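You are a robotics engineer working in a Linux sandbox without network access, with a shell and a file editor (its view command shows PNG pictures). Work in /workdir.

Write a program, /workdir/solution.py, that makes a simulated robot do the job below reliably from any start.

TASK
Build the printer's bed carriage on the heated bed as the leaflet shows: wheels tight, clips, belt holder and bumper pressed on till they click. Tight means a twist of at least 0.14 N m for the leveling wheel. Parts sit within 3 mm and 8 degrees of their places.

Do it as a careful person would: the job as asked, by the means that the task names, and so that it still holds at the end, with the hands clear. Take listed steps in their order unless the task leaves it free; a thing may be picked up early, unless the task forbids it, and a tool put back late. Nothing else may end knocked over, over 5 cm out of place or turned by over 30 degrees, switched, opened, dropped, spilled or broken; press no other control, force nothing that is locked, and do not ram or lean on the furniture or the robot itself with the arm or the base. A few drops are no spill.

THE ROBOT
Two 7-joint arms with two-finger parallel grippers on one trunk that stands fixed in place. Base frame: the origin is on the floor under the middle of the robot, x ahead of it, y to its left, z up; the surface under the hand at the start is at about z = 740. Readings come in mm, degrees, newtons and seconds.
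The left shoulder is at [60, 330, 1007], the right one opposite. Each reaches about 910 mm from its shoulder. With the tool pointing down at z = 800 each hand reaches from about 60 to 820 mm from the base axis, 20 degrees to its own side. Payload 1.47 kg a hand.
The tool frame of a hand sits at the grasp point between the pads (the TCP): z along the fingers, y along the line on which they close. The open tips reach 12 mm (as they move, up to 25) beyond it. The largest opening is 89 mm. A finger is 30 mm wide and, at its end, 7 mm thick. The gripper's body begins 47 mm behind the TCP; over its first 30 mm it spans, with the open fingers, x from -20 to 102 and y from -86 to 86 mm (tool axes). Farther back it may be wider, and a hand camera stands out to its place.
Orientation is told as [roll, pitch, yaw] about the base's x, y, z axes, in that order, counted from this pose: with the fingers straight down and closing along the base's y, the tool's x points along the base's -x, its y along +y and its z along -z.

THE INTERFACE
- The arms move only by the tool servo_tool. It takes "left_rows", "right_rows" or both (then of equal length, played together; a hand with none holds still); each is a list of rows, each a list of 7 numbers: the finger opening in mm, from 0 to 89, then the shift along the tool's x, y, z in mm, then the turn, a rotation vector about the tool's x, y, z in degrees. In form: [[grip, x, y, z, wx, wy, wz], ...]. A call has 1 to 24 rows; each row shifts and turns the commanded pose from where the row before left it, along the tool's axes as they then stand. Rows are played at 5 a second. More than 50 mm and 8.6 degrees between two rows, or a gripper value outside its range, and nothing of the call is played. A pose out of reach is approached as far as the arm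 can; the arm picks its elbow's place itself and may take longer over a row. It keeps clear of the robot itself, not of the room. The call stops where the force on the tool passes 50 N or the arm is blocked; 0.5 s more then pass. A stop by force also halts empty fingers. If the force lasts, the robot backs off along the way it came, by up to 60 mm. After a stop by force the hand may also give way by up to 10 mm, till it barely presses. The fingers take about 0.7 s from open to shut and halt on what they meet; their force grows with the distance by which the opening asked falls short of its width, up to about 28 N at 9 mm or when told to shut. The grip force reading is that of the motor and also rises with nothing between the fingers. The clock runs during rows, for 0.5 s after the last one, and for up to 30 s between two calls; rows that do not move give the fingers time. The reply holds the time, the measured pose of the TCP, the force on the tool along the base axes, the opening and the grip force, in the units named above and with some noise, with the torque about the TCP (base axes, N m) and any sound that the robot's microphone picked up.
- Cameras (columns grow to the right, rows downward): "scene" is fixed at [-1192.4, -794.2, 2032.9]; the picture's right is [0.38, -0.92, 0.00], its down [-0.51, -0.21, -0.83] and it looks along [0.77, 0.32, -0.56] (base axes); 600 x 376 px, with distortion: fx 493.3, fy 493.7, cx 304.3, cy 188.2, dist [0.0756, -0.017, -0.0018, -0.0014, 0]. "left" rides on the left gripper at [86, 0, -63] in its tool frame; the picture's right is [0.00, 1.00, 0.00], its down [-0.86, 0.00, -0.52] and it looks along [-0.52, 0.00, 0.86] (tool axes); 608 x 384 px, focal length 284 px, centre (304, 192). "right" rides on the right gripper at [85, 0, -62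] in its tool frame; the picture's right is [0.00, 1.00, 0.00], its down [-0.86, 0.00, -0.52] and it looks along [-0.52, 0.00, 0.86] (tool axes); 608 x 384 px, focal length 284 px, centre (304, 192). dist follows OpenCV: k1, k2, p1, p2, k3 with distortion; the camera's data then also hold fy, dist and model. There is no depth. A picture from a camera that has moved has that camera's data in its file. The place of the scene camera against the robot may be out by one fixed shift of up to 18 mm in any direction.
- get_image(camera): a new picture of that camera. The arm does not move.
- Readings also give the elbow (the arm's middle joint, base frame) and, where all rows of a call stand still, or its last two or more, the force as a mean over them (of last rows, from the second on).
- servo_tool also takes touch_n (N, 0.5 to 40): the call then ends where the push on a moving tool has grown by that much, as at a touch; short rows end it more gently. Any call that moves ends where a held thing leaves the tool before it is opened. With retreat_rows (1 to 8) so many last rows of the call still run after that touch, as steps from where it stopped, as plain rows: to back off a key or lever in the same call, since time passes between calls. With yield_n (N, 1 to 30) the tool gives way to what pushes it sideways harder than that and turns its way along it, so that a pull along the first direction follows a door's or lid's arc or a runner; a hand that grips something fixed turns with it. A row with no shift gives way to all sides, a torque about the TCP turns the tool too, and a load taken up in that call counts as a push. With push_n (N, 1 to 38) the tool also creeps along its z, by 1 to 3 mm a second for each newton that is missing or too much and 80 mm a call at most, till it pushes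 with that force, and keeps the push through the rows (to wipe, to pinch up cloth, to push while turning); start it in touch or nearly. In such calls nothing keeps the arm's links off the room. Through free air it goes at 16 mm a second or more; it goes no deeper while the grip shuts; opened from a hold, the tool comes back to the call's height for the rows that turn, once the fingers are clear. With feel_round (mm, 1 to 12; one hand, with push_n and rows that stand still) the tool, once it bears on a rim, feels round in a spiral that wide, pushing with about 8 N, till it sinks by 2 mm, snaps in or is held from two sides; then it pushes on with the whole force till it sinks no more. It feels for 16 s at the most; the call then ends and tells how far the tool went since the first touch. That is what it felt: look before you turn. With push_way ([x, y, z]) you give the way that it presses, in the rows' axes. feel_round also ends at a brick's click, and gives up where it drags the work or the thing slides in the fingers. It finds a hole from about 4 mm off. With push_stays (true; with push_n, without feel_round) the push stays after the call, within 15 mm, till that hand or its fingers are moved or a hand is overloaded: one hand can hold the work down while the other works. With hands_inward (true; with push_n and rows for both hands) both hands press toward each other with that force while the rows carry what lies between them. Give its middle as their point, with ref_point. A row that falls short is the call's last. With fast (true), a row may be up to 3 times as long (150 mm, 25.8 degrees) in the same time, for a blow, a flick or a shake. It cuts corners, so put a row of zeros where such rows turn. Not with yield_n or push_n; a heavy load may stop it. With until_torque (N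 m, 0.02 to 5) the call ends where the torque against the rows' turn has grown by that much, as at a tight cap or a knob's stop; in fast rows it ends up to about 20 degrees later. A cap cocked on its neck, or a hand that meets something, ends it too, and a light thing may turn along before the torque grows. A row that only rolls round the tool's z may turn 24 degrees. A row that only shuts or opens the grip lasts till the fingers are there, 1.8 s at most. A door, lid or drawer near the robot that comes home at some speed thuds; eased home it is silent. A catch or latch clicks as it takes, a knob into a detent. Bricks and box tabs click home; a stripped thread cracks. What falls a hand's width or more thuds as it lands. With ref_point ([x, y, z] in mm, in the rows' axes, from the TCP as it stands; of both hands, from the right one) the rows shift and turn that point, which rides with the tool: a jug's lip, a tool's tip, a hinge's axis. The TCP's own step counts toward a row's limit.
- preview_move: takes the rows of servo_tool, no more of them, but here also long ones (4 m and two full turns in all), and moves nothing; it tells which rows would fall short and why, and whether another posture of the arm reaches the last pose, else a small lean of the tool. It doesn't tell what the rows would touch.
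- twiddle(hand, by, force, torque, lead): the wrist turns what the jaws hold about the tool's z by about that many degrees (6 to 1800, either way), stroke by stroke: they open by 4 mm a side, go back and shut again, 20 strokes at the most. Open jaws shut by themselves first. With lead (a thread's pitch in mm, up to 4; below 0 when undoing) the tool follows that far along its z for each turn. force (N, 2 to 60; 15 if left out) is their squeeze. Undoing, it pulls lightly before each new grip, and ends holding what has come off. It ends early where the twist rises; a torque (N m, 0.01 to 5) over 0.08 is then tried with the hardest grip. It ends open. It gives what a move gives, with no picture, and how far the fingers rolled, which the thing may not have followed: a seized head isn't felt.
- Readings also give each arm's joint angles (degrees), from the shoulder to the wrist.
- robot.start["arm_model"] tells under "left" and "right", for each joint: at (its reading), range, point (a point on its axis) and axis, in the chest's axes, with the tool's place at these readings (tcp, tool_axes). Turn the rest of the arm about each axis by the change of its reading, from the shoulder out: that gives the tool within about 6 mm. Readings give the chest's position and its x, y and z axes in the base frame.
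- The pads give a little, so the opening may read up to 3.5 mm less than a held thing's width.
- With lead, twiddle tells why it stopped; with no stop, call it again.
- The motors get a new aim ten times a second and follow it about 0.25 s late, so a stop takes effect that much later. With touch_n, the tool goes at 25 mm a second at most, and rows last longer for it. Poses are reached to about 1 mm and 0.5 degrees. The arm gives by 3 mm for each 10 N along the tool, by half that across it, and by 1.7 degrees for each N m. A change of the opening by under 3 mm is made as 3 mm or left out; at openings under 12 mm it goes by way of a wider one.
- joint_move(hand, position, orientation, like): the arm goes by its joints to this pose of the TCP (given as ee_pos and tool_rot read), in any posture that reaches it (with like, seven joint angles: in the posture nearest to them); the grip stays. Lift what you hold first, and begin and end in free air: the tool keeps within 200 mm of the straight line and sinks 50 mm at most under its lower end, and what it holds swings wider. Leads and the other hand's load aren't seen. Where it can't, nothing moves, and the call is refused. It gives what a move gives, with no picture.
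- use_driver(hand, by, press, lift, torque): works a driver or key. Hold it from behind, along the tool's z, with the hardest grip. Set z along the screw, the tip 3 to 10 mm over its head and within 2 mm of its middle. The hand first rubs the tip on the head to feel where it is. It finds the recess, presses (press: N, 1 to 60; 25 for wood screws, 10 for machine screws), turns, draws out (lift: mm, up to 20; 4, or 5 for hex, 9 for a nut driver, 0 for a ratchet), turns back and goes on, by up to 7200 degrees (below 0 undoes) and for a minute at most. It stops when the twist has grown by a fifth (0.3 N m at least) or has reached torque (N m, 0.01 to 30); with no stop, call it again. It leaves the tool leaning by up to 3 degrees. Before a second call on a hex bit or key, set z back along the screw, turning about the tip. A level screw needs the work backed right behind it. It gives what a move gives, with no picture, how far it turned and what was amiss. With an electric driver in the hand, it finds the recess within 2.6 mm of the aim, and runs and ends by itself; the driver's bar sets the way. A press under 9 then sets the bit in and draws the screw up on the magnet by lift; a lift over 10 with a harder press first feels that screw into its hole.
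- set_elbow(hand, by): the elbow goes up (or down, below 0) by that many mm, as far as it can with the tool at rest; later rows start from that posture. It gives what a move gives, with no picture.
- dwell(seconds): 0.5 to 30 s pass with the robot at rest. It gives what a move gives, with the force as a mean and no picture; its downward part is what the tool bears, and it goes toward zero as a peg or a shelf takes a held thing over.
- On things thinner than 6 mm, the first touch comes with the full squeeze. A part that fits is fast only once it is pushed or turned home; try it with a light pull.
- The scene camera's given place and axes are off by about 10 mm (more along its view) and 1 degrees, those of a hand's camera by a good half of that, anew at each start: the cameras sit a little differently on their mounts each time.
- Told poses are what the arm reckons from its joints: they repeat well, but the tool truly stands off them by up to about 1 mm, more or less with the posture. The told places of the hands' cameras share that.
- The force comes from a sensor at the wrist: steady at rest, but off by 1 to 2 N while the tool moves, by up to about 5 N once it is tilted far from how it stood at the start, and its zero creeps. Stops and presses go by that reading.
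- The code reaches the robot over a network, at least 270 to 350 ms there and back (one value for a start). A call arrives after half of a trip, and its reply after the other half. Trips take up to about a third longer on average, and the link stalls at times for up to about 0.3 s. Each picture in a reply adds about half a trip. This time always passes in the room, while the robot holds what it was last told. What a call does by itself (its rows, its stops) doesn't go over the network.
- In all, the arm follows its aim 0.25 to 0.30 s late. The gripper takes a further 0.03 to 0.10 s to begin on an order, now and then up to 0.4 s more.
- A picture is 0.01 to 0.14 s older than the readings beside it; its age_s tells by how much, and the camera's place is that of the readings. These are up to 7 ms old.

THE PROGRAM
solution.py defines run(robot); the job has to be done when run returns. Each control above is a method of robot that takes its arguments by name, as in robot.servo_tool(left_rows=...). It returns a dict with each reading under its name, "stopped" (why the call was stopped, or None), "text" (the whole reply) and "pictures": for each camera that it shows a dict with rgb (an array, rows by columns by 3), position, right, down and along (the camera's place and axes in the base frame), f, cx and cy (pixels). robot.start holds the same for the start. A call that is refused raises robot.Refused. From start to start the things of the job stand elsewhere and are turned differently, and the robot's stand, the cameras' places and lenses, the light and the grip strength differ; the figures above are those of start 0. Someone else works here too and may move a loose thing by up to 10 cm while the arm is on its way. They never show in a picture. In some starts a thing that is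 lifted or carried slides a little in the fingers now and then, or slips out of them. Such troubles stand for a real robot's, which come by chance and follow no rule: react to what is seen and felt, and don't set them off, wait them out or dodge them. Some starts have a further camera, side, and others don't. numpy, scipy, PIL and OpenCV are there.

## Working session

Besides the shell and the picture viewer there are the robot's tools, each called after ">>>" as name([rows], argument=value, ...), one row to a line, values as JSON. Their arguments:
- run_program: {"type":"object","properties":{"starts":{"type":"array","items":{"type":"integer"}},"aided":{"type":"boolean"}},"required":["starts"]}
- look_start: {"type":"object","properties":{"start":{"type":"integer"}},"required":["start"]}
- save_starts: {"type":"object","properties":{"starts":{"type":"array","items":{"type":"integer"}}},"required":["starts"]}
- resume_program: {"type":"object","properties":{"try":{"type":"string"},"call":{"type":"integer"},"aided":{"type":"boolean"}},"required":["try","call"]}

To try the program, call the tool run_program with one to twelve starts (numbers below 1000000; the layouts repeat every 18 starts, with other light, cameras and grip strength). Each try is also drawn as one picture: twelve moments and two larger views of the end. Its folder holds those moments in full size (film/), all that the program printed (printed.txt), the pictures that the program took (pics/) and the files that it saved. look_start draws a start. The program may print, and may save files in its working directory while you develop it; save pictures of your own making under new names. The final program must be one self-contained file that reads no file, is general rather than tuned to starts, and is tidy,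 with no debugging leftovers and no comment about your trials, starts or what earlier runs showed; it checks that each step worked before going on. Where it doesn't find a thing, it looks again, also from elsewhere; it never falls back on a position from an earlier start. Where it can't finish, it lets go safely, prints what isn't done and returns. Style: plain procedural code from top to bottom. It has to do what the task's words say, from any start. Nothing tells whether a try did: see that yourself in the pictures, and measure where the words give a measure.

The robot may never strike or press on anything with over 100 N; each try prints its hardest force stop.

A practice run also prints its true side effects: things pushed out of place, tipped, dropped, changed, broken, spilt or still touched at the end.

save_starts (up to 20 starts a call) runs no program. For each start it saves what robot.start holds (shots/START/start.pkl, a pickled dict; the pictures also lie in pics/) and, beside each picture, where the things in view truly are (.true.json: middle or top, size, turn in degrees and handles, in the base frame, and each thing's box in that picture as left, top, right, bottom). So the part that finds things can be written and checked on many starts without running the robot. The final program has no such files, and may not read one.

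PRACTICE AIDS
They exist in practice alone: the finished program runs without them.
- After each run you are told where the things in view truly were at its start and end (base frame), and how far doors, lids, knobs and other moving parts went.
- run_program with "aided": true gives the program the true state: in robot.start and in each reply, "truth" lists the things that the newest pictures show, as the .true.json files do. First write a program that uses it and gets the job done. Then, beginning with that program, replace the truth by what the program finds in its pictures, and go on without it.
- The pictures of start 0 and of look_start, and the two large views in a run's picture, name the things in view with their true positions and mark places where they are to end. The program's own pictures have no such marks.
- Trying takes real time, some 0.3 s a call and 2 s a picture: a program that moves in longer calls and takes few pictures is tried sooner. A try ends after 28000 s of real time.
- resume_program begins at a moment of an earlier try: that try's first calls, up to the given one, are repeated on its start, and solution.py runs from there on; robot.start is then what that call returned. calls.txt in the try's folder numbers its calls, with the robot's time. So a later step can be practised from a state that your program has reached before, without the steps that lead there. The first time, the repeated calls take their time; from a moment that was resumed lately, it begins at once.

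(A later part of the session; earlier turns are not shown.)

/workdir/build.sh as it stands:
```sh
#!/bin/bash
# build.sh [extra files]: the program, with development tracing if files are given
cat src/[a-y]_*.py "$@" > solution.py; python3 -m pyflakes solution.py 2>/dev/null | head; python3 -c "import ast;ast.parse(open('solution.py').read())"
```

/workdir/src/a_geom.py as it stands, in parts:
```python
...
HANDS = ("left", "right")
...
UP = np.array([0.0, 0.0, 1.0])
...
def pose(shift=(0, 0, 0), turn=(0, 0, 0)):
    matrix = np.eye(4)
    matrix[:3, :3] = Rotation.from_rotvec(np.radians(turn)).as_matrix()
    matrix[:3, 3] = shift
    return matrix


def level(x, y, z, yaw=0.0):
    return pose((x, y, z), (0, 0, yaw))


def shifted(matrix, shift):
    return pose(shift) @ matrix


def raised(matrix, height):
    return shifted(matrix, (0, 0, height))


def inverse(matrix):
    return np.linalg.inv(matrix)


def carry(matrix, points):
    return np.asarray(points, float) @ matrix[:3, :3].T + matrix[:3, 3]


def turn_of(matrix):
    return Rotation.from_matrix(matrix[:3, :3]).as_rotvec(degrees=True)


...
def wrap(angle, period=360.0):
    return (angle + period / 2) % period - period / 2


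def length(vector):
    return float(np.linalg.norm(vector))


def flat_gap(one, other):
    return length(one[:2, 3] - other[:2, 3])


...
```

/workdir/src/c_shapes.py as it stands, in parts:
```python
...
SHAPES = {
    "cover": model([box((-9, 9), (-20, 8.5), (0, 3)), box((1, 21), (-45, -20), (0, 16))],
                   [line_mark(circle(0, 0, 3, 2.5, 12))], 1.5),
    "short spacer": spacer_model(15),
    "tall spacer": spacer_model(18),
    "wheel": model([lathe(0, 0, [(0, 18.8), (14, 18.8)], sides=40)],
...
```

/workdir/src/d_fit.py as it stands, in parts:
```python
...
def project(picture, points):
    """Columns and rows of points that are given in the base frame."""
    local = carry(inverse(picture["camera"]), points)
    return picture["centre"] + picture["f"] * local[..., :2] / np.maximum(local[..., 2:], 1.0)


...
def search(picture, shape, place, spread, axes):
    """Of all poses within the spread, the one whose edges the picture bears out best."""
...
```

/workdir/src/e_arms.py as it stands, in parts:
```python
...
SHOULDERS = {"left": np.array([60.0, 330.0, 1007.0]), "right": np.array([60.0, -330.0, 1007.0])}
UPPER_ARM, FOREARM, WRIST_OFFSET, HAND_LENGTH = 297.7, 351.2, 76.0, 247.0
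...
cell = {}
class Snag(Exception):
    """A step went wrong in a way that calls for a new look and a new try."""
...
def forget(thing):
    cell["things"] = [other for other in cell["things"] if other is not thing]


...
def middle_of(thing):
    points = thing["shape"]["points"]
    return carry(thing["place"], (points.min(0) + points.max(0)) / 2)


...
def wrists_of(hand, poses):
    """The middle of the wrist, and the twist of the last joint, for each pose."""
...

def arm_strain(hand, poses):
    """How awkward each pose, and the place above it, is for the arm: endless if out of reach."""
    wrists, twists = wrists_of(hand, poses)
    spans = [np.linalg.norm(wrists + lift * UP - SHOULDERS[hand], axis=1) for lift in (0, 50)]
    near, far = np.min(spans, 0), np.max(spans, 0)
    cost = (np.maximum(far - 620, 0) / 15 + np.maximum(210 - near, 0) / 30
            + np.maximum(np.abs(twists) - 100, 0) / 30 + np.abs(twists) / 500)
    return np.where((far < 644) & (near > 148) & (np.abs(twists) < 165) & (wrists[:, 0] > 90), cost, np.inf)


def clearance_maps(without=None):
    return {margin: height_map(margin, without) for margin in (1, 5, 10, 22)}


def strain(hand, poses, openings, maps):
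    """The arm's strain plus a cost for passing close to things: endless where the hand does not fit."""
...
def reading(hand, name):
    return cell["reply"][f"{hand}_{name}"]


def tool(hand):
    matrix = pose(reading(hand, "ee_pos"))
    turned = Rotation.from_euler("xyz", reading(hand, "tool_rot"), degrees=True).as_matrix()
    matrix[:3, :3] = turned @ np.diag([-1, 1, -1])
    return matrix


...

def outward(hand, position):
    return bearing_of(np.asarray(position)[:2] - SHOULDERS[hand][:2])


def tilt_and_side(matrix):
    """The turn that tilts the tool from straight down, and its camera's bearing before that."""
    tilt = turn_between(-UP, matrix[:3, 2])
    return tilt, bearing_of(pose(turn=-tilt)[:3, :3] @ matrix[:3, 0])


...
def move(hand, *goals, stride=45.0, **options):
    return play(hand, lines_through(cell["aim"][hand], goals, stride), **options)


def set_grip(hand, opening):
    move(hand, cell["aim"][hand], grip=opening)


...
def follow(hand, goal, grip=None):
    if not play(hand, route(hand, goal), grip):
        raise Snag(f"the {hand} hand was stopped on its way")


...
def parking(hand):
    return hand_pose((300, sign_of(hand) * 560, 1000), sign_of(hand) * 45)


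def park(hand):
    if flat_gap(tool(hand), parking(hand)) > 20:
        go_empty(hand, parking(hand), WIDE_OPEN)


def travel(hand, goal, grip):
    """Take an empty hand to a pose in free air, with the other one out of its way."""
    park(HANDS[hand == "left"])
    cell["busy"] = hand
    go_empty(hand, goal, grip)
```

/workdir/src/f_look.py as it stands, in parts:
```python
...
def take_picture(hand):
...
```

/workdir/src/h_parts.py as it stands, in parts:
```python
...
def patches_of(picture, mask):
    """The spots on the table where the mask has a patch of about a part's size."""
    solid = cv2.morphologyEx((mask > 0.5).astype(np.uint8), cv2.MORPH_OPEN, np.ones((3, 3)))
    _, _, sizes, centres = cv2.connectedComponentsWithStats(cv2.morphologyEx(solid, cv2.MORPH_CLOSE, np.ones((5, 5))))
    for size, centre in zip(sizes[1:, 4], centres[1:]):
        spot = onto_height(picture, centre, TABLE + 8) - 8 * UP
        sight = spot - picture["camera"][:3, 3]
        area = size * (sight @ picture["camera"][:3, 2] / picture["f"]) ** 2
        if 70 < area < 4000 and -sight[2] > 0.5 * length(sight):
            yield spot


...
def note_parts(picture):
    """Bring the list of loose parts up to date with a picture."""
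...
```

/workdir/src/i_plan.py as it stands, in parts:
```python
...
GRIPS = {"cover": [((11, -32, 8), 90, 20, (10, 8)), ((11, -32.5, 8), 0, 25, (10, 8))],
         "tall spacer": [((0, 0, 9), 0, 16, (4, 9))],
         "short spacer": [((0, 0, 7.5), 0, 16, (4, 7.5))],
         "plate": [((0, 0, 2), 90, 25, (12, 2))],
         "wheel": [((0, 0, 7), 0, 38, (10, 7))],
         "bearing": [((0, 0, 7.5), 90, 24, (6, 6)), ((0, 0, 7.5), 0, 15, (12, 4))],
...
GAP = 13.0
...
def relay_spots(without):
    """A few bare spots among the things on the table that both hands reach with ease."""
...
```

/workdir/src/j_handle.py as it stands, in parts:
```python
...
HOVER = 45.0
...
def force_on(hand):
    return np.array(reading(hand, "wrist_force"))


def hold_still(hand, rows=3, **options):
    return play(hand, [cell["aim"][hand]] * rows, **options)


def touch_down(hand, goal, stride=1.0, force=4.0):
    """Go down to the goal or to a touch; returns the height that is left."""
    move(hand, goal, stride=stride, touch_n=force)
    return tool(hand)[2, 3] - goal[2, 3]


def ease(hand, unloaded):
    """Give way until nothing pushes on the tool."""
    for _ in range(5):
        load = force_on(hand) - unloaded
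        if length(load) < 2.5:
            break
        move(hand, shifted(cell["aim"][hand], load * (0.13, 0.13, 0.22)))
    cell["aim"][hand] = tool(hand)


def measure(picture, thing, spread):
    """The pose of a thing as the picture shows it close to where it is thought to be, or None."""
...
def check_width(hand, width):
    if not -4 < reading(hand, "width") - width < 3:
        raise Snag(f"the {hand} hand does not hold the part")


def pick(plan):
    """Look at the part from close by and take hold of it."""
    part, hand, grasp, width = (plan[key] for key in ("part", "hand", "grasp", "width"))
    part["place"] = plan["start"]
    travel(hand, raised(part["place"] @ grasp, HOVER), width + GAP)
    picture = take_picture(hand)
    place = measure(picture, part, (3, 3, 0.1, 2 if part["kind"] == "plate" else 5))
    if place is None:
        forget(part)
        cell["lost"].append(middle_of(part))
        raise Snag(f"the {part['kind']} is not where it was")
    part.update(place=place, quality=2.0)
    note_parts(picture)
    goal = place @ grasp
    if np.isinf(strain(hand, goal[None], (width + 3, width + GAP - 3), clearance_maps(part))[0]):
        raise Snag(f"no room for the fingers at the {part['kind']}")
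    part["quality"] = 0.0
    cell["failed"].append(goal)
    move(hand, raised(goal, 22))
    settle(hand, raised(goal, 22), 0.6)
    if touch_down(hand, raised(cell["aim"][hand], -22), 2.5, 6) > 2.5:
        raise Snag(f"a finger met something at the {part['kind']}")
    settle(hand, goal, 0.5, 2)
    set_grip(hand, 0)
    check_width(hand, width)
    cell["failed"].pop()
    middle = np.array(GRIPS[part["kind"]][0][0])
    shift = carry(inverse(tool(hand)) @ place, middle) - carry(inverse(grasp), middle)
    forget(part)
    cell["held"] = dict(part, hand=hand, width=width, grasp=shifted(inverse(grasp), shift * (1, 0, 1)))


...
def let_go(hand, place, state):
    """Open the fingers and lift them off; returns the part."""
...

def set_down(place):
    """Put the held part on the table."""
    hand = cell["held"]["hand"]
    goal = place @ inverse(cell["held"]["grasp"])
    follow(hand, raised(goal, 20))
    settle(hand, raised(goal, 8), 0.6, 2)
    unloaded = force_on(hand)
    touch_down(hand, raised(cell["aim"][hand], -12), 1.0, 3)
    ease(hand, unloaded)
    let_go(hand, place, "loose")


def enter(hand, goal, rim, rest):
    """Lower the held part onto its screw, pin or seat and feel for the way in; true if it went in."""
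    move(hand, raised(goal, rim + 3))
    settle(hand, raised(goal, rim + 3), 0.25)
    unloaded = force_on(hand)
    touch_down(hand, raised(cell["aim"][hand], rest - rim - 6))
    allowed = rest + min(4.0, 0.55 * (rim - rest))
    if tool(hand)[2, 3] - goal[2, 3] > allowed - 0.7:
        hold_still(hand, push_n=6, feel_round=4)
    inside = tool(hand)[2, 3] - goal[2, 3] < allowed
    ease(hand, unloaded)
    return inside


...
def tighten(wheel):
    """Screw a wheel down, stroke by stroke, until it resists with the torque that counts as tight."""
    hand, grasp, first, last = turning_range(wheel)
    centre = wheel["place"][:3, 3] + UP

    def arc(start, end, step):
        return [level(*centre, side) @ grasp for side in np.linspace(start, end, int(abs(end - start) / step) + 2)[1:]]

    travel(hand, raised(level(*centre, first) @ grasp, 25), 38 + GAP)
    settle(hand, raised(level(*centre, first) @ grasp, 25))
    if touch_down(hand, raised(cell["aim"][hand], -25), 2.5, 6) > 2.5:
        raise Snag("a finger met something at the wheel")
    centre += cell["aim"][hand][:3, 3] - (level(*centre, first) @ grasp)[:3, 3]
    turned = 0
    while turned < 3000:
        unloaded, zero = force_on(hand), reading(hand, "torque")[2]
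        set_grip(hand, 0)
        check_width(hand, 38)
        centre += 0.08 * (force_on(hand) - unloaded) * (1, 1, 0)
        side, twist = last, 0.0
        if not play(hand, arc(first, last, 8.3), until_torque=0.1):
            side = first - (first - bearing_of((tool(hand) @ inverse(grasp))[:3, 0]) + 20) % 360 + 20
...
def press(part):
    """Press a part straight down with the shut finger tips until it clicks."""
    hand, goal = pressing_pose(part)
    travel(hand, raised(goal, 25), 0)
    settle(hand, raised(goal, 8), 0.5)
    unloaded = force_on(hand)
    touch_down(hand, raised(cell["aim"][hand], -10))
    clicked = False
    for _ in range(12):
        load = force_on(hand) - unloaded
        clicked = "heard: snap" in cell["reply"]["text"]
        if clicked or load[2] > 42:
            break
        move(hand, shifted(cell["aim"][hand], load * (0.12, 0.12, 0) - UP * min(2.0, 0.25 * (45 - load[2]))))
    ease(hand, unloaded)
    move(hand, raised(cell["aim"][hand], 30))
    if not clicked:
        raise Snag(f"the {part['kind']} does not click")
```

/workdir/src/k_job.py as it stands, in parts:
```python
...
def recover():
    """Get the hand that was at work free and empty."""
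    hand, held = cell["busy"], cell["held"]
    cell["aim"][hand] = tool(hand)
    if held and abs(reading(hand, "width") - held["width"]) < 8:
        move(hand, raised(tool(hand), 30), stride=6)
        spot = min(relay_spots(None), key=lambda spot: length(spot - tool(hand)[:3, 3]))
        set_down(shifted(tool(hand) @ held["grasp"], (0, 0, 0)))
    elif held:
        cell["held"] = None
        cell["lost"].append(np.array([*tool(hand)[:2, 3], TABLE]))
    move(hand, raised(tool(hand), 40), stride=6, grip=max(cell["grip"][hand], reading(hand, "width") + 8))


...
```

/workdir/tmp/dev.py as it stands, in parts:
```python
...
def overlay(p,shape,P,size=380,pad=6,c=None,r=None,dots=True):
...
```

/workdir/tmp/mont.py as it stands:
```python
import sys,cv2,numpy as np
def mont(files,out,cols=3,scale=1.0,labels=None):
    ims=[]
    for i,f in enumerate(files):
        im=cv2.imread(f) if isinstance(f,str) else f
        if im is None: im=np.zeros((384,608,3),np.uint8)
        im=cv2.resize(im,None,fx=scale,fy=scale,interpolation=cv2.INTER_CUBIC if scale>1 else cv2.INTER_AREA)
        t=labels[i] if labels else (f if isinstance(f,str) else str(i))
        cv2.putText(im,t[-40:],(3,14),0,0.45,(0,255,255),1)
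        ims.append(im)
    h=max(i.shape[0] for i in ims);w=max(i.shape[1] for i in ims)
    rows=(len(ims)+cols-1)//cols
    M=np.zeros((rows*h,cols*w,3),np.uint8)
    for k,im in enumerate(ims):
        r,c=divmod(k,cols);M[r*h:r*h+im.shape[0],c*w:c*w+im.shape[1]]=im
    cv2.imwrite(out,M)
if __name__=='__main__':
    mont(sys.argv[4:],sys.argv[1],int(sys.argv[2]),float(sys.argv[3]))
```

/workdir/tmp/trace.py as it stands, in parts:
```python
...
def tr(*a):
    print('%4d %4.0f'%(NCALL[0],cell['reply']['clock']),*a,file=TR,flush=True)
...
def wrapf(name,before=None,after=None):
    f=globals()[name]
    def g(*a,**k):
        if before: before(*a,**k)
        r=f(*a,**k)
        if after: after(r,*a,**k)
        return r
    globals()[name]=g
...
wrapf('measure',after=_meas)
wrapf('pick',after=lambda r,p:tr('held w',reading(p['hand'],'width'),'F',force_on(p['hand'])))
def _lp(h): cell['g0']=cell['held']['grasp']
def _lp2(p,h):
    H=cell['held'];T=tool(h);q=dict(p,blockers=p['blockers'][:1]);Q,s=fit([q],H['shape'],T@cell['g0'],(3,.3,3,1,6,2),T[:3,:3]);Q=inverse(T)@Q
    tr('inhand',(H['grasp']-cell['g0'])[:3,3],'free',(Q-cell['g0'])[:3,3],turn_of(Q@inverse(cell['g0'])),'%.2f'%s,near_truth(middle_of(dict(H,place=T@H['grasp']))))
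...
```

```bash
cd /workdir/tmp && cat > lg.py <<'E'
from dev import *
def load(d):
    L=pickle.load(open('/workdir/runs/%s/log.pkl'%d,'rb'))
    for p in L: p['smooth']=cv2.GaussianBlur(p['rgb'].astype(np.float32),(0,0),0.6)
    return L
def upright(im): return im[::-1,::-1]
if __name__=='__main__':
    L=load(sys.argv[1]);a,b=int(sys.argv[2]),int(sys.argv[3]);ims=[];lab=[]
    for p in L:
        if a<=p['call']<=b:
            H=p['held']
            if H and len(sys.argv)>4:
                q=dict(p,blockers=p['blockers'][:1]);ims.append(upright(overlay(q,SHAPES[H['kind']],p['tool']@H['grasp'],300,25)).copy());lab.append(str(p['call']))
            elif len(sys.argv)<=4: ims.append(p['rgb'][:,:,::-1].copy());lab.append(str(p['call']))
    mont(ims,'a.png',5 if len(sys.argv)>4 else 3,1.0,lab)
E
python3 lg.py 026_start4 0 485 h
```

```text
(no output)
```

View /workdir/tmp/a.png

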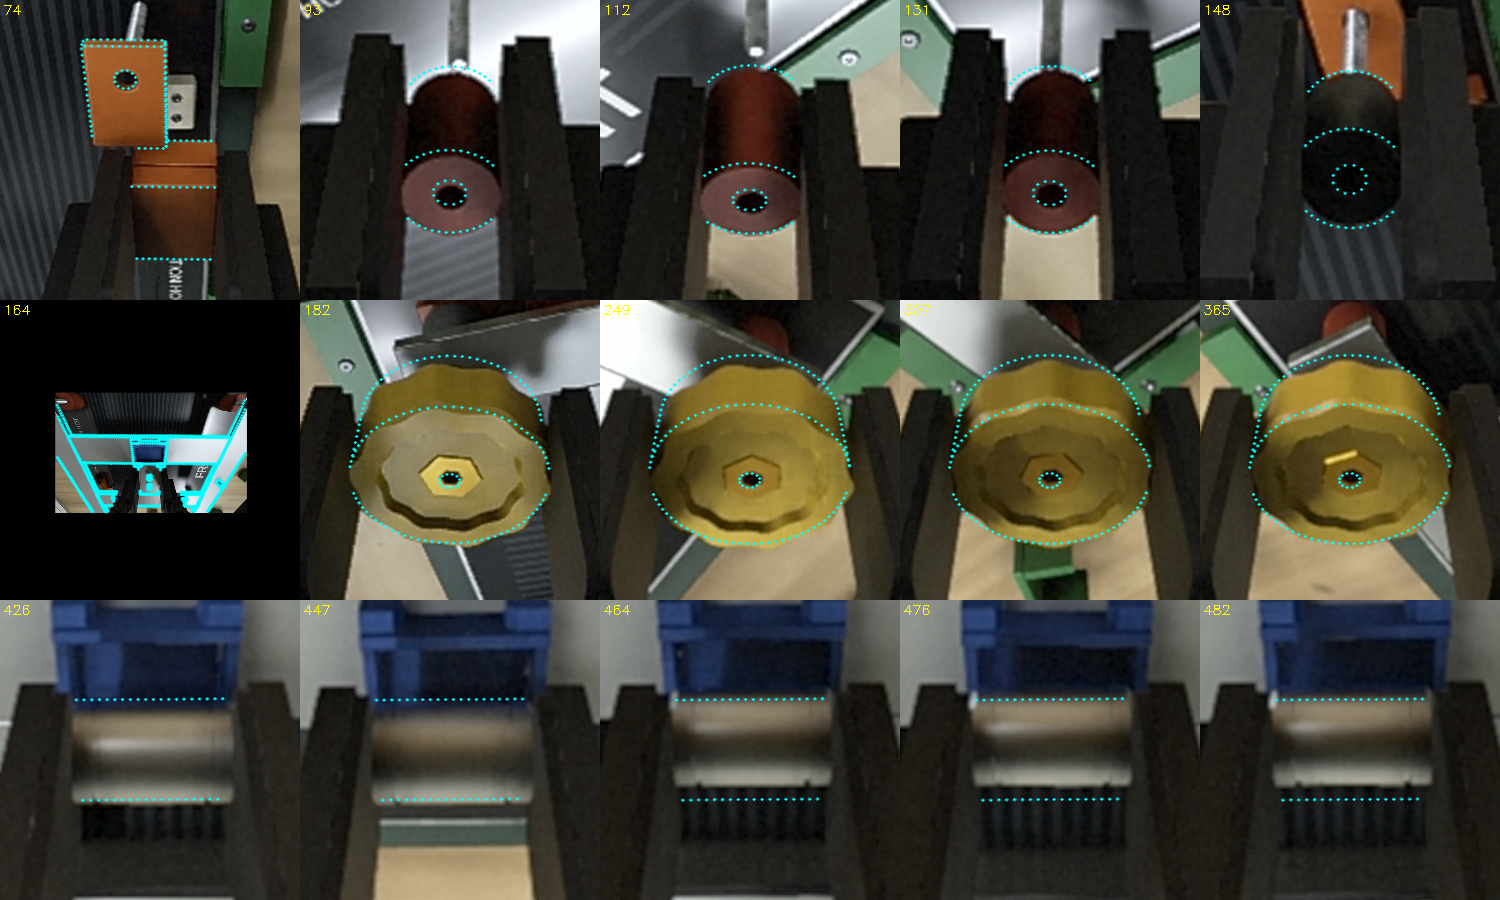

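```bash
cd /workdir/tmp && cat > v18.py <<'E'
from lg import *
ims=[];lab=[]
for d,spot in(('026_start1',(256.7,-688.6,747)),('026_start4',(252.3,-231.6,747))):
    L=load(d);n=0
    for p in L:
        u=project(p,np.array(spot))
        if (np.abs(u-p['centre'])<p['centre']).all() and n<3 and (d[-1]=='1' or p['call']>500):
            ims.append(overlay(p,SHAPES['bearing'],level(*spot)@level(0,0,-7),300,40,dots=False));lab.append(str(p['call']));n+=1
mont(ims,'b.png',6,1.0,lab)
f=sorted(glob.glob('/workdir/shots/*/pics/*scene.png'))[:6];mont(f,'c.png',3,1.0)
a=cv2.imread('b.png');b=cv2.imread('c.png');w=max(a.shape[1],b.shape[1])
cv2.imwrite('a.png',np.vstack([np.pad(x,((0,0),(0,w-x.shape[1]),(0,0))) for x in(a,b)]))
E
python3 v18.py
```

```text
(no output)
```

View /workdir/tmp/a.png

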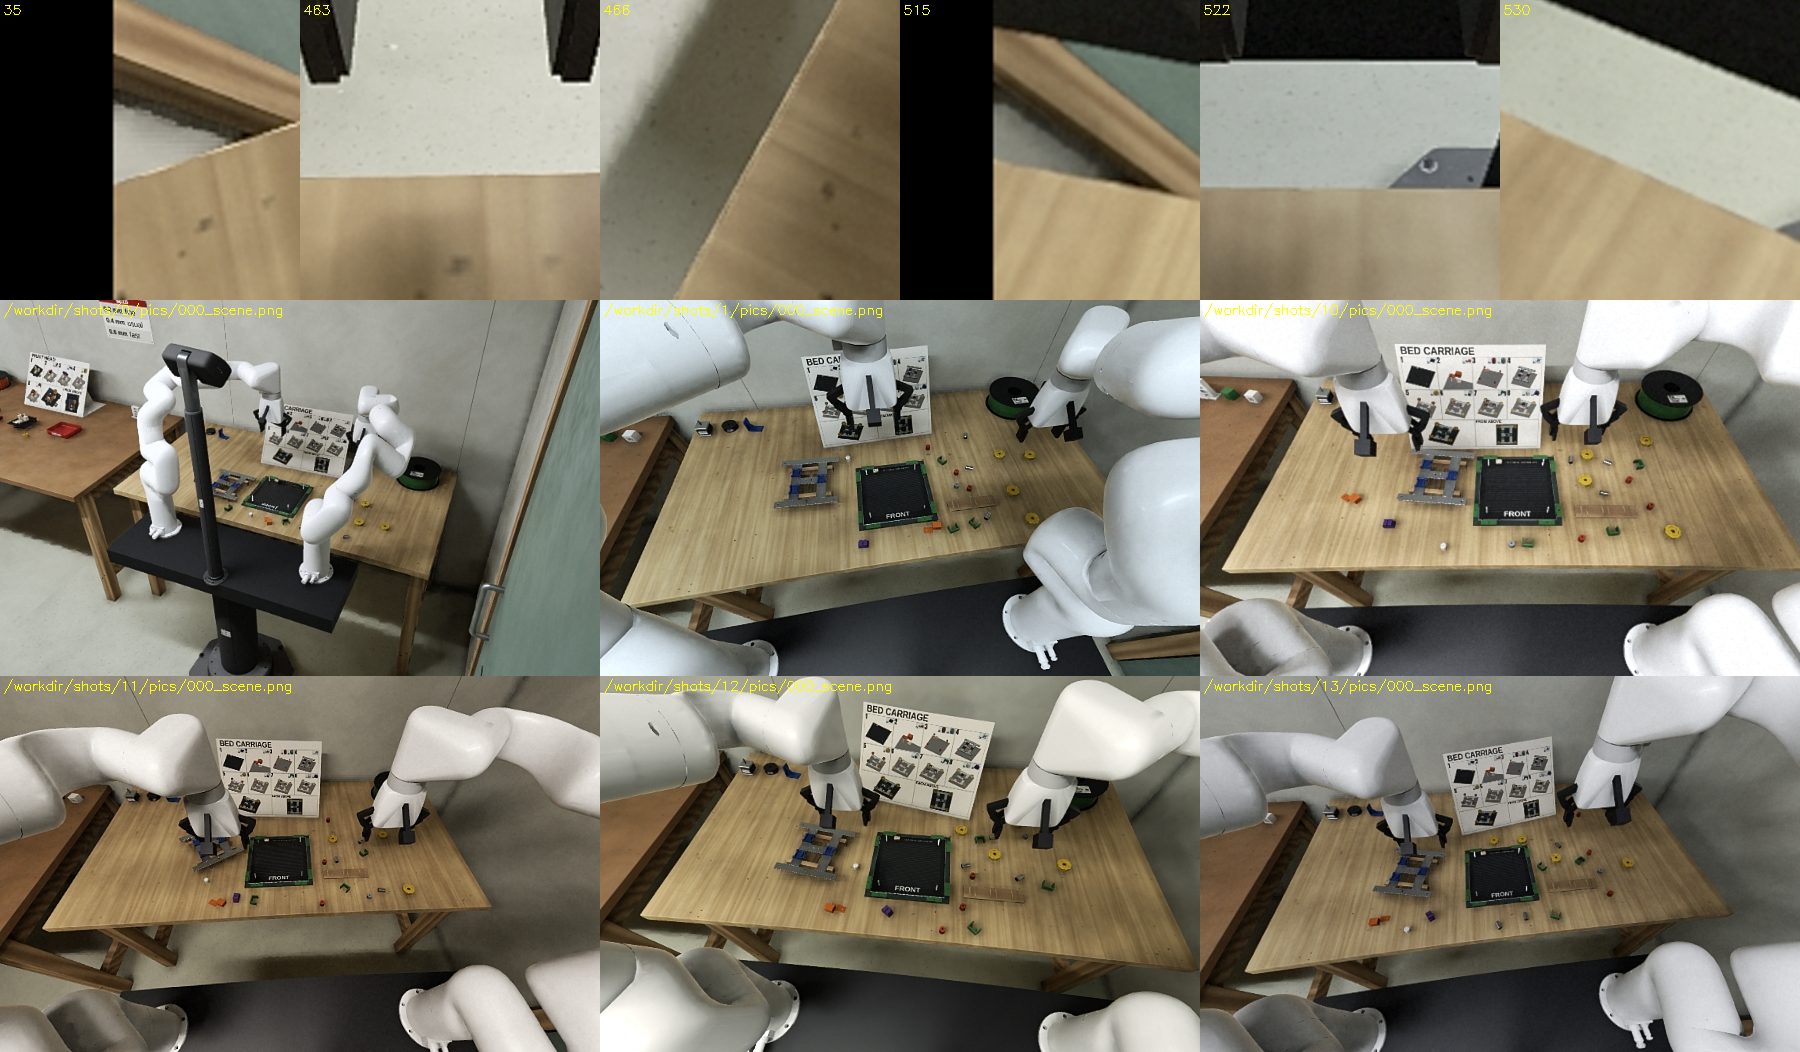

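```bash
cd /workdir && cat > tmp/ed.py <<'E'
def sub(f,a,b,n=1):
    p='/workdir/src/'+f if not f.startswith('/') else f;s=open(p).read()
    assert s.count(a)>=1,('missing',f,a[:70])
    assert n==0 or s.count(a)==n,('count',s.count(a),a[:70])
    open(p,'w').write(s.replace(a,b))
def redo(f,name,new):
    import re
    p='/workdir/src/'+f;s=open(p).read();m=re.search(r'^def %s\(.*?(?=^\S|\Z)'%name,s,re.S|re.M);assert m,name
    i=s.index('\n',m.start());j=re.search(r'\n\n\n\S|\Z',s[i:]).start()+i
    t=s[:m.start()]+new.strip('\n')+(s[j:] if j<len(s) else '\n') if new else s[:m.start()].rstrip('\n')+(s[j:] if j<len(s) else '\n')
    open(p,'w').write(t)
E
cd tmp && python3 - <<'E'
from ed import *
redo('e_arms.py','arm_strain','''
def arm_strain(hand, poses):
    """How awkward each pose, and the place above it, is for the arm: endless if out of reach."""
    wrists, twists = wrists_of(hand, poses)
    spans = [np.linalg.norm(wrists + lift * UP - SHOULDERS[hand], axis=1) for lift in (0, 50)]
    near, far = np.min(spans, 0), np.max(spans, 0)
    idle = other_hand(hand)
    apart = np.min([np.linalg.norm((poses[:, :3, 3] - back * poses[:, :3, 2] - spot)[:, :2], axis=1)
                    for back in (0, HAND_LENGTH + 40) for spot in (SHOULDERS[idle], parking(idle)[:3, 3])], 0)
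    cost = (np.maximum(far - 620, 0) / 15 + np.maximum(210 - near, 0) / 30 + np.maximum(380 - apart, 0) / 40
            + np.maximum(np.abs(twists) - 100, 0) / 30 + np.abs(twists) / 500)
    return np.where((far < 644) & (near > 148) & (apart > 280) & (np.abs(twists) < 165) & (wrists[:, 0] > 90),
                    cost, np.inf)
''')
sub('e_arms.py','''def outward(''','''def other_hand(hand):
    return HANDS[hand == "left"]


def outward(''')
sub('e_arms.py','park(HANDS[hand == "left"])','park(other_hand(hand))')
redo('e_arms.py','settle','''
def settle(hand, goal, within=0.5):
    """Go to the goal and correct the aim until the measured pose meets it."""
    move(hand, goal)
    for _ in range(3):
        miss = inverse(tool(hand)) @ goal
        if flat_gap(tool(hand), goal) < within and length(miss[:3, 3]) < 0.9 and length(turn_of(miss)) < within + 0.15:
            break
        move(hand, cell["aim"][hand] @ pose(0.85 * miss[:3, 3], 0.7 * turn_of(miss)))
    cell["aim"][hand] = goal
''')
sub('h_parts.py','''    _, _, sizes, centres = cv2.connectedComponentsWithStats(cv2.morphologyEx(solid, cv2.MORPH_CLOSE, np.ones((5, 5))))
    for size, centre in zip(sizes[1:, 4], centres[1:]):
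''','''    _, _, boxes, centres = cv2.connectedComponentsWithStats(cv2.morphologyEx(solid, cv2.MORPH_CLOSE, np.ones((5, 5))))
    for (left, top, wide, high, size), centre in zip(boxes[1:], centres[1:]):
''')
sub('h_parts.py','''        if 70 < area < 4000 and -sight[2] > 0.5 * length(sight):''','''        whole = min(left, top, mask.shape[1] - left - wide, mask.shape[0] - top - high) > 4
        if whole and 70 < area < 4000 and -sight[2] > 0.5 * length(sight):''')
redo('j_handle.py','pick','''
def pick(plan):
    """Look at the part from close by and take hold of it."""
    part, hand, grasp, width = (plan[key] for key in ("part", "hand", "grasp", "width"))
    part["place"] = plan["start"]
    cell["failed"].append(part["place"] @ grasp)
    travel(hand, raised(part["place"] @ grasp, HOVER), width + GAP)
    picture = take_picture(hand)
    place = measure(picture, part, (3, 3, 0.1, 2 if part["kind"] == "plate" else 5))
    if place is None:
        forget(part)
        cell["lost"].append(middle_of(part))
        raise Snag(f"the {part['kind']} is not where it was")
    part.update(place=place, quality=2.0)
    note_parts(picture)
    part["quality"] = 0.0
    goal = place @ grasp
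    if np.isinf(strain(hand, goal[None], (width + 3, width + GAP - 3), clearance_maps(part))[0]):
        raise Snag(f"no room for the fingers at the {part['kind']}")
    reach_down(hand, goal)
    set_grip(hand, 0)
    check_width(hand, width)
    cell["failed"].pop()
    middle = np.array(GRIPS[part["kind"]][0][0])
    shift = carry(inverse(tool(hand)) @ place, middle) - carry(inverse(grasp), middle)
    forget(part)
    cell["held"] = dict(part, hand=hand, width=width, grasp=shifted(inverse(grasp), shift * (1, 0, 1)))
''')
sub('j_handle.py','''def ease(''','''def reach_down(hand, goal):
    """Lower the open fingers round a part."""
    settle(hand, raised(goal, 22), 0.6)
    if touch_down(hand, goal, 2.5, 6) > 2.5:
        raise Snag("a finger met something")
    settle(hand, goal, 0.6)


def ease(''')
redo('j_handle.py','set_down','''
def set_down(place):
    """Put the held part down loose."""
    hand = cell["held"]["hand"]
    goal = place @ inverse(cell["held"]["grasp"])
    follow(hand, raised(goal, 20))
    settle(hand, raised(goal, 12), 0.8)
    unloaded = force_on(hand)
    touch_down(hand, raised(goal, -4), 1.0, 3)
    ease(hand, unloaded)
    let_go(hand, place, "loose")
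''')
redo('j_handle.py','enter','''
def enter(hand, goal, rim, rest):
    """Lower the held part onto its screw, pin or seat and feel for the way in; true if it went in."""
    settle(hand, raised(goal, rim + 5), 0.3)
    unloaded = force_on(hand)
    touch_down(hand, raised(goal, rest - 3))
    if tool(hand)[2, 3] - goal[2, 3] > rest + min(2.0, 0.35 * (rim - rest)):
        hold_still(hand, push_n=6, feel_round=4)
    inside = tool(hand)[2, 3] - goal[2, 3] < (rim + rest) / 2 + 0.2
    ease(hand, unloaded)
    return inside
''')
sub('j_handle.py','''    settle(hand, raised(level(*centre, first) @ grasp, 25))
    if touch_down(hand, raised(cell["aim"][hand], -25), 2.5, 6) > 2.5:
        raise Snag("a finger met something at the wheel")
    centre += cell["aim"][hand][:3, 3] - (level(*centre, first) @ grasp)[:3, 3]
''','''    reach_down(hand, level(*centre, first) @ grasp)
''')
sub('j_handle.py','touch_down(hand, raised(cell["aim"][hand], -10))','touch_down(hand, raised(goal, -3))')
sub('k_job.py','''        spot = min(relay_spots(None), key=lambda spot: length(spot - tool(hand)[:3, 3]))
        set_down(shifted(tool(hand) @ held["grasp"], (0, 0, 0)))
''','''        set_down(held["place"])
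''')
sub('/workdir/tmp/trace.py','''wrapf('pick',after=lambda r,p:tr('held w',reading(p['hand'],'width'),'F',force_on(p['hand'])))
''','''def true_in_hand(h):
    H=cell['held'];T=[t for t in (cell.get('truth') or []) if 'centre' in t and H['kind'] in t['name']]
    if not T: return None
    t=min(T,key=lambda t:length(np.array(t['centre'])-tool(h)[:3,3]));return carry(inverse(tool(h)),t['centre']),wrap(t['yaw']-tilt_and_side(tool(h))[1]),t.get('tilt')
def _pk(r,p):
    h=p['hand'];tr('held w',reading(h,'width'));take_picture(h);cell['t0']=true_in_hand(h)
wrapf('pick',after=_pk)
def slid(h):
    a,b=cell.get('t0'),true_in_hand(h)
    if a and b: tr('SLID' if length(b[0]-a[0])>1.8 else 'kept',cell['held']['kind'],b[0]-a[0],'yaw %.0f'%wrap(b[1]-a[1]),'tilt',a[2],b[2],'w',reading(h,'width'))
def _lg(h,place,state):
    if state=='loose': take_picture(h);slid(h)
wrapf('let_go',before=_lg)
''')
sub('/workdir/tmp/trace.py','''    H=cell['held'];T=tool(h);q=''','''    slid(h);H=cell['held'];T=tool(h);q=''')
E
cd .. && ./build.sh tmp/trace.py
```

```text
(no output)
```

>>> run_program(starts=[2,3,4,5,6,7], aided=true)

```text
start 2: the program ran to its end; ended at 1620 s after 773 calls; force stops 0; side effects: none; picture: runs/027_start2/film.png
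truly, at the start (base frame, mm): terminal cover middle [428.0, 174.0, 748.0], turned -157.0 degrees; short spacer middle [433.0, -181.0, 747.0], turned -42.0 degrees; tall spacer middle [727.0, -226.0, 749.0], turned 102.0 degrees; tall spacer middle [679.0, -238.0, 749.0], turned 18.0 degrees; tall spacer middle [800.0, -430.0, 749.0], turned -149.0 degrees; carriage plate middle [658.0, 246.0, 770.0], turned -107.0 degrees; linear bearing middle [768.0, -124.0, 747.0], turned 63.0 degrees; linear bearing middle [650.0, -360.0, 747.0], turned -67.0 degrees; linear bearing middle [581.0, -372.0, 747.0], turned -160.0 degrees; leveling wheel middle [385.0, -171.0, 747.0], turned -89.0 degrees; leveling wheel middle [703.0, -501.0, 747.0], turned 141.0 degrees; leveling wheel middle [642.0, -421.0, 747.0], turned 122.0 degrees; leveling wheel middle [789.0, -231.0, 747.0], turned 136.0 degrees; bearing clip middle [432.0, -451.0, 748.0], turned 117.0 degrees; bearing clip middle [431.0, -258.0, 748.0], turned -54.0 degrees; bearing clip middle [526.0, -523.0, 748.0], turned 12.0 degrees
truly, at the end (base frame, mm): terminal cover middle [682.0, 16.0, 757.0], turned -90.0 degrees; short spacer middle [676.0, 34.0, 759.0], turned 20.0 degrees; tall spacer middle [507.0, -135.0, 758.0], turned 117.0 degrees; tall spacer middle [676.0, -135.0, 758.0], turned 17.0 degrees; tall spacer middle [507.0, 35.0, 758.0], turned -89.0 degrees; carriage plate middle [591.0, -51.0, 773.0], turned -90.0 degrees; linear bearing middle [557.0, -10.0, 781.0], turned 90.0 degrees; linear bearing middle [592.0, -93.0, 780.0], turned 90.0 degrees; linear bearing middle [625.0, -9.0, 781.0], turned -90.0 degrees; leveling wheel middle [677.0, 34.0, 778.0], turned -56.0 degrees; leveling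 wheel middle [507.0, -136.0, 778.0], turned -170.0 degrees; leveling wheel middle [677.0, -136.0, 778.0], turned 122.0 degrees; leveling wheel middle [507.0, 34.0, 778.0], turned 166.0 degrees; bearing clip middle [625.0, -9.0, 782.0], turned 90.0 degrees; bearing clip middle [591.0, -93.0, 783.0], turned -89.0 degrees; bearing clip middle [421.0, -276.0, 748.0], turned 90.0 degrees
the wheel is not where it was: trying again
the bearing is not where it was: trying again
the clip does not click: trying again
Stopped: the clip could not be fitted. Not done: clip, clip, bumper, holder.

start 3: the program ran to its end; ended at 620 s after 298 calls; force stops 0; side effects: none; picture: runs/027_start3/film.png
truly, at the start (base frame, mm): terminal cover middle [533.0, 405.0, 748.0], turned -12.0 degrees; short spacer middle [762.0, -407.0, 747.0], turned 150.0 degrees; tall spacer middle [444.0, 52.0, 749.0], turned -143.0 degrees; tall spacer middle [808.0, -366.0, 749.0], turned 98.0 degrees; tall spacer middle [702.0, -89.0, 749.0], turned -14.0 degrees; carriage plate middle [696.0, 352.0, 770.0], turned -105.0 degrees; linear bearing middle [430.0, 177.0, 747.0], turned -49.0 degrees; linear bearing middle [773.0, -83.0, 747.0], turned 49.0 degrees; linear bearing middle [463.0, 120.0, 747.0], turned -86.0 degrees; leveling wheel middle [445.0, -236.0, 747.0], turned 53.0 degrees; leveling wheel middle [647.0, -106.0, 747.0], turned 110.0 degrees; leveling wheel middle [648.0, -184.0, 747.0], turned 39.0 degrees; leveling wheel middle [688.0, -259.0, 747.0], turned -53.0 degrees; bearing clip middle [476.0, -70.0, 748.0], turned -43.0 degrees; bearing clip middle [745.0, -133.0, 748.0], turned -57.0 degrees; bearing clip middle [543.0, -371.0, 748.0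], turned 135.0 degrees
truly, at the end (base frame, mm): terminal cover middle [733.0, 166.0, 757.0], turned -91.0 degrees; short spacer middle [761.0, -404.0, 747.0], turned 154.0 degrees; tall spacer middle [557.0, 15.0, 758.0], turned -144.0 degrees; tall spacer middle [558.0, 186.0, 758.0], turned 143.0 degrees; carriage plate middle [696.0, 352.0, 770.0], turned -105.0 degrees; linear bearing middle [430.0, 177.0, 747.0], turned -49.0 degrees; linear bearing middle [463.0, 120.0, 747.0], turned -86.0 degrees; leveling wheel middle [445.0, -236.0, 747.0], turned 53.0 degrees; leveling wheel middle [647.0, -106.0, 747.0], turned 110.0 degrees; leveling wheel middle [648.0, -184.0, 747.0], turned 39.0 degrees; leveling wheel middle [688.0, -259.0, 747.0], turned -53.0 degrees; bearing clip middle [476.0, -70.0, 748.0], turned -43.0 degrees; bearing clip middle [745.0, -133.0, 748.0], turned -57.0 degrees; bearing clip middle [543.0, -371.0, 748.0], turned 135.0 degrees; belt holder middle [439.0, 384.0, 750.0], turned 7.0 degrees; end bumper middle [450.0, 223.0, 749.0], turned 117.0 degrees
the right hand was stopped on its way: trying again
the right hand was stopped on its way: trying again
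the right hand was stopped on its way: trying again
the right hand was stopped on its way: trying again
the right hand was stopped on its way: trying again
the right hand was stopped on its way: trying again
the right hand was stopped on its way: trying again
the right hand was stopped on its way: trying again
Stopped: the short spacer could not be fitted. Not done: short spacer, plate, wheel, wheel, wheel, wheel, bearing, bearing, bearing, clip, clip, clip, bumper, holder.

start 4: the program ran to its end; ended at 1586 s after 778 calls; force stops 0; side effects: none; picture: runs/027_start4/film.png
truly, at the start (base frame, mm): terminal cover middle [384.0, 299.0, 748.0], turned -115.0 degrees; short spacer middle [402.0, -331.0, 747.0], turned -23.0 degrees; tall spacer middle [474.0, -233.0, 749.0], turned -97.0 degrees; tall spacer middle [572.0, -119.0, 749.0], turned -141.0 degrees; tall spacer middle [301.0, 23.0, 749.0], turned 97.0 degrees; carriage plate middle [533.0, 343.0, 770.0], turned -88.0 degrees; linear bearing middle [550.0, -196.0, 747.0], turned 79.0 degrees; linear bearing middle [484.0, -96.0, 747.0], turned 52.0 degrees; linear bearing middle [627.0, -184.0, 747.0], turned -123.0 degrees; leveling wheel middle [633.0, -101.0, 747.0], turned -89.0 degrees; leveling wheel middle [491.0, -172.0, 747.0], turned 129.0 degrees; leveling wheel middle [475.0, -315.0, 747.0], turned 22.0 degrees; leveling wheel middle [336.0, -238.0, 747.0], turned 142.0 degrees; bearing clip middle [317.0, 271.0, 748.0], turned -19.0 degrees; bearing clip middle [328.0, -63.0, 748.0], turned -121.0 degrees; bearing clip middle [304.0, 134.0, 748.0], turned -13.0 degrees
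truly, at the end (base frame, mm): terminal cover middle [584.0, 166.0, 757.0], turned -91.0 degrees; short spacer middle [578.0, 184.0, 759.0], turned 44.0 degrees; tall spacer middle [408.0, 185.0, 758.0], turned -86.0 degrees; tall spacer middle [578.0, 14.0, 758.0], turned -126.0 degrees; tall spacer middle [408.0, 15.0, 758.0], turned 99.0 degrees; carriage plate middle [492.0, 99.0, 773.0], turned -90.0 degrees; linear bearing middle [458.0, 140.0, 780.0], turned 90.0 degrees; linear bearing middle [526.0, 140.0, 780.0], turned 91.0 degrees; linear bearing middle [492.0, 56.0, 780.0], turned -90.0 degrees; leveling wheel middle [578.0, 14.0, 778.0], turned -119.0 degrees; leveling wheel middle [578.0, 184.0, 778.0], turned 159.0 degrees; leveling wheel middle [408.0, 184.0, 778.0], turned 84.0 degrees; leveling wheel middle [408.0, 14.0, 778.0], turned 173.0 degrees; bearing clip middle [458.0, 141.0, 782.0], turned -90.0 degrees; bearing clip middle [526.0, 141.0, 782.0], turned -90.0 degrees; bearing clip middle [492.0, 57.0, 782.0], turned -90.0 degrees
the wheel is not where it was: trying again
the wheel is not where it was: trying again
the clip is not where it was: trying again

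start 5: the program ran to its end; ended at 1468 s after 742 calls; force stops 0; side effects: none; picture: runs/027_start5/film.png
truly, at the start (base frame, mm): terminal cover middle [306.0, 411.0, 748.0], turned -39.0 degrees; short spacer middle [617.0, -231.0, 747.0], turned -125.0 degrees; tall spacer middle [284.0, -284.0, 749.0], turned -116.0 degrees; tall spacer middle [409.0, -121.0, 749.0], turned -174.0 degrees; tall spacer middle [294.0, -74.0, 749.0], turned -125.0 degrees; carriage plate middle [474.0, 394.0, 770.0], turned -72.0 degrees; linear bearing middle [485.0, -256.0, 747.0], turned -31.0 degrees; linear bearing middle [579.0, -124.0, 747.0], turned -94.0 degrees; linear bearing middle [532.0, -141.0, 747.0], turned -128.0 degrees; leveling wheel middle [475.0, -108.0, 747.0], turned -126.0 degrees; leveling wheel middle [608.0, -1.0, 747.0], turned -172.0 degrees; leveling wheel middle [324.0, -351.0, 747.0], turned 89.0 degrees; leveling wheel middle [451.0, -419.0, 747.0], turned -130.0 degrees; bearing clip middle [521.0, -196.0, 748.0], turned -117.0 degrees; bearing clip middle [288.0, -131.0, 748.0], turned -66.0 degrees; bearing clip middle [261.0, -198.0, 748.0], turned -93.0 degrees
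truly, at the end (base frame, mm): terminal cover middle [534.0, 167.0, 757.0], turned -91.0 degrees; short spacer middle [527.0, 185.0, 759.0], turned -64.0 degrees; tall spacer middle [358.0, 185.0, 758.0], turned -87.0 degrees; tall spacer middle [528.0, 15.0, 758.0], turned 172.0 degrees; tall spacer middle [357.0, 15.0, 758.0], turned -126.0 degrees; carriage plate middle [442.0, 100.0, 773.0], turned -90.0 degrees; linear bearing middle [443.0, 59.0, 781.0], turned 90.0 degrees; linear bearing middle [408.0, 141.0, 781.0], turned -90.0 degrees; linear bearing middle [477.0, 141.0, 780.0], turned -90.0 degrees; leveling wheel middle [527.0, 15.0, 778.0], turned -113.0 degrees; leveling wheel middle [527.0, 185.0, 778.0], turned -123.0 degrees; leveling wheel middle [357.0, 185.0, 778.0], turned 141.0 degrees; leveling wheel middle [357.0, 15.0, 778.0], turned -70.0 degrees; bearing clip middle [476.0, 142.0, 782.0], turned -90.0 degrees; bearing clip middle [442.0, 58.0, 782.0], turned -90.0 degrees; bearing clip middle [408.0, 142.0, 782.0], turned -90.0 degrees

start 6: the program ran to its end; ended at 1705 s after 819 calls; force stops 0; side effects: none; picture: runs/027_start6/film.png
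truly, at the start (base frame, mm): terminal cover middle [375.0, 216.0, 748.0], turned 99.0 degrees; short spacer middle [548.0, -274.0, 747.0], turned -148.0 degrees; tall spacer middle [622.0, -93.0, 749.0], turned 177.0 degrees; tall spacer middle [477.0, -229.0, 749.0], turned 55.0 degrees; tall spacer middle [397.0, -5.0, 749.0], turned -115.0 degrees; carriage plate middle [604.0, 437.0, 770.0], turned -68.0 degrees; linear bearing middle [393.0, -143.0, 747.0], turned -94.0 degrees; linear bearing middle [447.0, -273.0, 747.0], turned 103.0 degrees; linear bearing middle [658.0, -154.0, 747.0], turned 104.0 degrees; leveling wheel middle [363.0, 57.0, 747.0], turned 86.0 degrees; leveling wheel middle [625.0, -26.0, 747.0], turned -176.0 degrees; leveling wheel middle [547.0, -83.0, 747.0], turned 120.0 degrees; leveling wheel middle [756.0, -297.0, 747.0], turned -106.0 degrees; bearing clip middle [434.0, -228.0, 748.0], turned -4.0 degrees; bearing clip middle [600.0, -281.0, 748.0], turned -109.0 degrees; bearing clip middle [653.0, -211.0, 748.0], turned -161.0 degrees
truly, at the end (base frame, mm): terminal cover middle [634.0, 217.0, 757.0], turned -90.0 degrees; short spacer middle [628.0, 235.0, 759.0], turned -28.0 degrees; tall spacer middle [628.0, 64.0, 758.0], turned 175.0 degrees; tall spacer middle [458.0, 234.0, 758.0], turned 69.0 degrees; tall spacer middle [457.0, 64.0, 758.0], turned -101.0 degrees; carriage plate middle [542.0, 149.0, 773.0], turned -90.0 degrees; linear bearing middle [576.0, 191.0, 780.0], turned -90.0 degrees; linear bearing middle [508.0, 192.0, 780.0], turned -90.0 degrees; linear bearing middle [542.0, 108.0, 780.0], turned 90.0 degrees; leveling wheel middle [458.0, 64.0, 778.0], turned 134.0 degrees; leveling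 wheel middle [628.0, 234.0, 778.0], turned -129.0 degrees; leveling wheel middle [628.0, 64.0, 778.0], turned 143.0 degrees; leveling wheel middle [458.0, 234.0, 778.0], turned -44.0 degrees; bearing clip middle [542.0, 107.0, 782.0], turned 90.0 degrees; bearing clip middle [576.0, 191.0, 782.0], turned 90.0 degrees; bearing clip middle [508.0, 191.0, 782.0], turned 90.0 degrees
the wheel is not where it was: trying again
the wheel is not where it was: trying again
the wheel is not where it was: trying again
no room for the fingers at the clip: trying again
the holder is not where it was: trying again

start 7: the program ran to its end; ended at 1511 s after 746 calls; force stops 0; side effects: none; picture: runs/027_start7/film.png
truly, at the start (base frame, mm): terminal cover middle [257.0, 321.0, 748.0], turned -41.0 degrees; short spacer middle [250.0, 56.0, 747.0], turned -83.0 degrees; tall spacer middle [441.0, -270.0, 749.0], turned 133.0 degrees; tall spacer middle [262.0, -186.0, 749.0], turned -131.0 degrees; tall spacer middle [608.0, -118.0, 749.0], turned -155.0 degrees; carriage plate middle [505.0, 307.0, 770.0], turned -96.0 degrees; linear bearing middle [254.0, -322.0, 747.0], turned 80.0 degrees; linear bearing middle [294.0, -13.0, 747.0], turned 171.0 degrees; linear bearing middle [664.0, -268.0, 747.0], turned 144.0 degrees; leveling wheel middle [424.0, -120.0, 747.0], turned 42.0 degrees; leveling wheel middle [591.0, -291.0, 747.0], turned -22.0 degrees; leveling wheel middle [579.0, -188.0, 747.0], turned 97.0 degrees; leveling wheel middle [516.0, -318.0, 747.0], turned 19.0 degrees; bearing clip middle [546.0, -131.0, 748.0], turned -51.0 degrees; bearing clip middle [466.0, -188.0, 748.0], turned -159.0 degrees; bearing clip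 middle [292.0, -235.0, 748.0], turned 2.0 degrees
truly, at the end (base frame, mm): terminal cover middle [533.0, 117.0, 757.0], turned -91.0 degrees; short spacer middle [527.0, 135.0, 759.0], turned -99.0 degrees; tall spacer middle [356.0, -36.0, 758.0], turned 163.0 degrees; tall spacer middle [357.0, 134.0, 758.0], turned -99.0 degrees; tall spacer middle [527.0, -36.0, 758.0], turned -140.0 degrees; carriage plate middle [441.0, 50.0, 773.0], turned -90.0 degrees; linear bearing middle [407.0, 91.0, 780.0], turned 90.0 degrees; linear bearing middle [476.0, 92.0, 781.0], turned -90.0 degrees; linear bearing middle [441.0, 9.0, 781.0], turned -90.0 degrees; leveling wheel middle [527.0, 135.0, 778.0], turned 57.0 degrees; leveling wheel middle [357.0, 135.0, 778.0], turned 43.0 degrees; leveling wheel middle [527.0, -35.0, 778.0], turned 106.0 degrees; leveling wheel middle [357.0, -35.0, 778.0], turned 64.0 degrees; bearing clip middle [441.0, 8.0, 782.0], turned -90.0 degrees; bearing clip middle [407.0, 92.0, 782.0], turned 90.0 degrees; bearing clip middle [475.0, 92.0, 782.0], turned -90.0 degrees
the wheel is not where it was: trying again
the wheel is not where it was: trying again
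```

```bash
cd /workdir; grep -H "SLID\|RECOVER\|Traceback\|left the\|thud\|crack" runs/027_*/trace.txt | sed 's/runs.027_start//;s/.trace.txt//;s/<run_path>.Snag://' | cut -c1-230 | head -70
```

```text
2: 253  564 RECOVER  the wheel is not where it was
2: 487 1084 SLID bearing [-2.3 -1.   0.2] yaw -1 tilt 0 1 w 23.9
2: 498 1102 RECOVER  the bearing is not where it was
2: 532 1164 SLID bearing [-2.9 -0.6 -0.8] yaw -0 tilt 166 165 w 23.9
2: 566 1228 SLID clip [1.3 1.4 1.9] yaw -0 tilt 0 0 w 29.4
2: 606 1300 SLID clip [0.6 1.1 4.2] yaw 1 tilt 90 0 w 29.4
2: 618 1331 SLID clip [0.1 1.1 2.8] yaw 1 tilt 90 7 w 29.4
2: 629 1360 SLID clip [-1.1  1.7  1.2] yaw 2 tilt 90 7 w 29.4
2: 663 1421 RECOVER  the clip does not click
3: 148  321 RECOVER  the right hand was stopped on its way
3: 169  361 RECOVER  the right hand was stopped on its way
3: 189  400 RECOVER  the right hand was stopped on its way
3: 209  441 RECOVER  the right hand was stopped on its way
3: 227  476 RECOVER  the right hand was stopped on its way
3: 245  513 RECOVER  the right hand was stopped on its way
3: 264  550 RECOVER  the right hand was stopped on its way
3: 286  592 RECOVER  the right hand was stopped on its way
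4: 188  394 RECOVER  the wheel is not where it was
4: 270  580 RECOVER  the wheel is not where it was
4: 615 1309 RECOVER  the clip is not where it was
6: 187  387 RECOVER  the wheel is not where it was
6: 329  712 RECOVER  the wheel is not where it was
6: 334  723 RECOVER  the wheel is not where it was
6: 541 1180 SLID bearing [-0.3 -0.3  2.8] yaw 0 tilt 0 1 w 24.1
6: 561 1232 RECOVER  no room for the fingers at the clip
6: 577 1277 SLID clip [ 0.9 -1.2  1.6] yaw 1 tilt 90 2 w 29.7
6: 770 1618 RECOVER  the holder is not where it was
7: 187  383 RECOVER  the wheel is not where it was
7: 396  869 RECOVER  the wheel is not where it was
```

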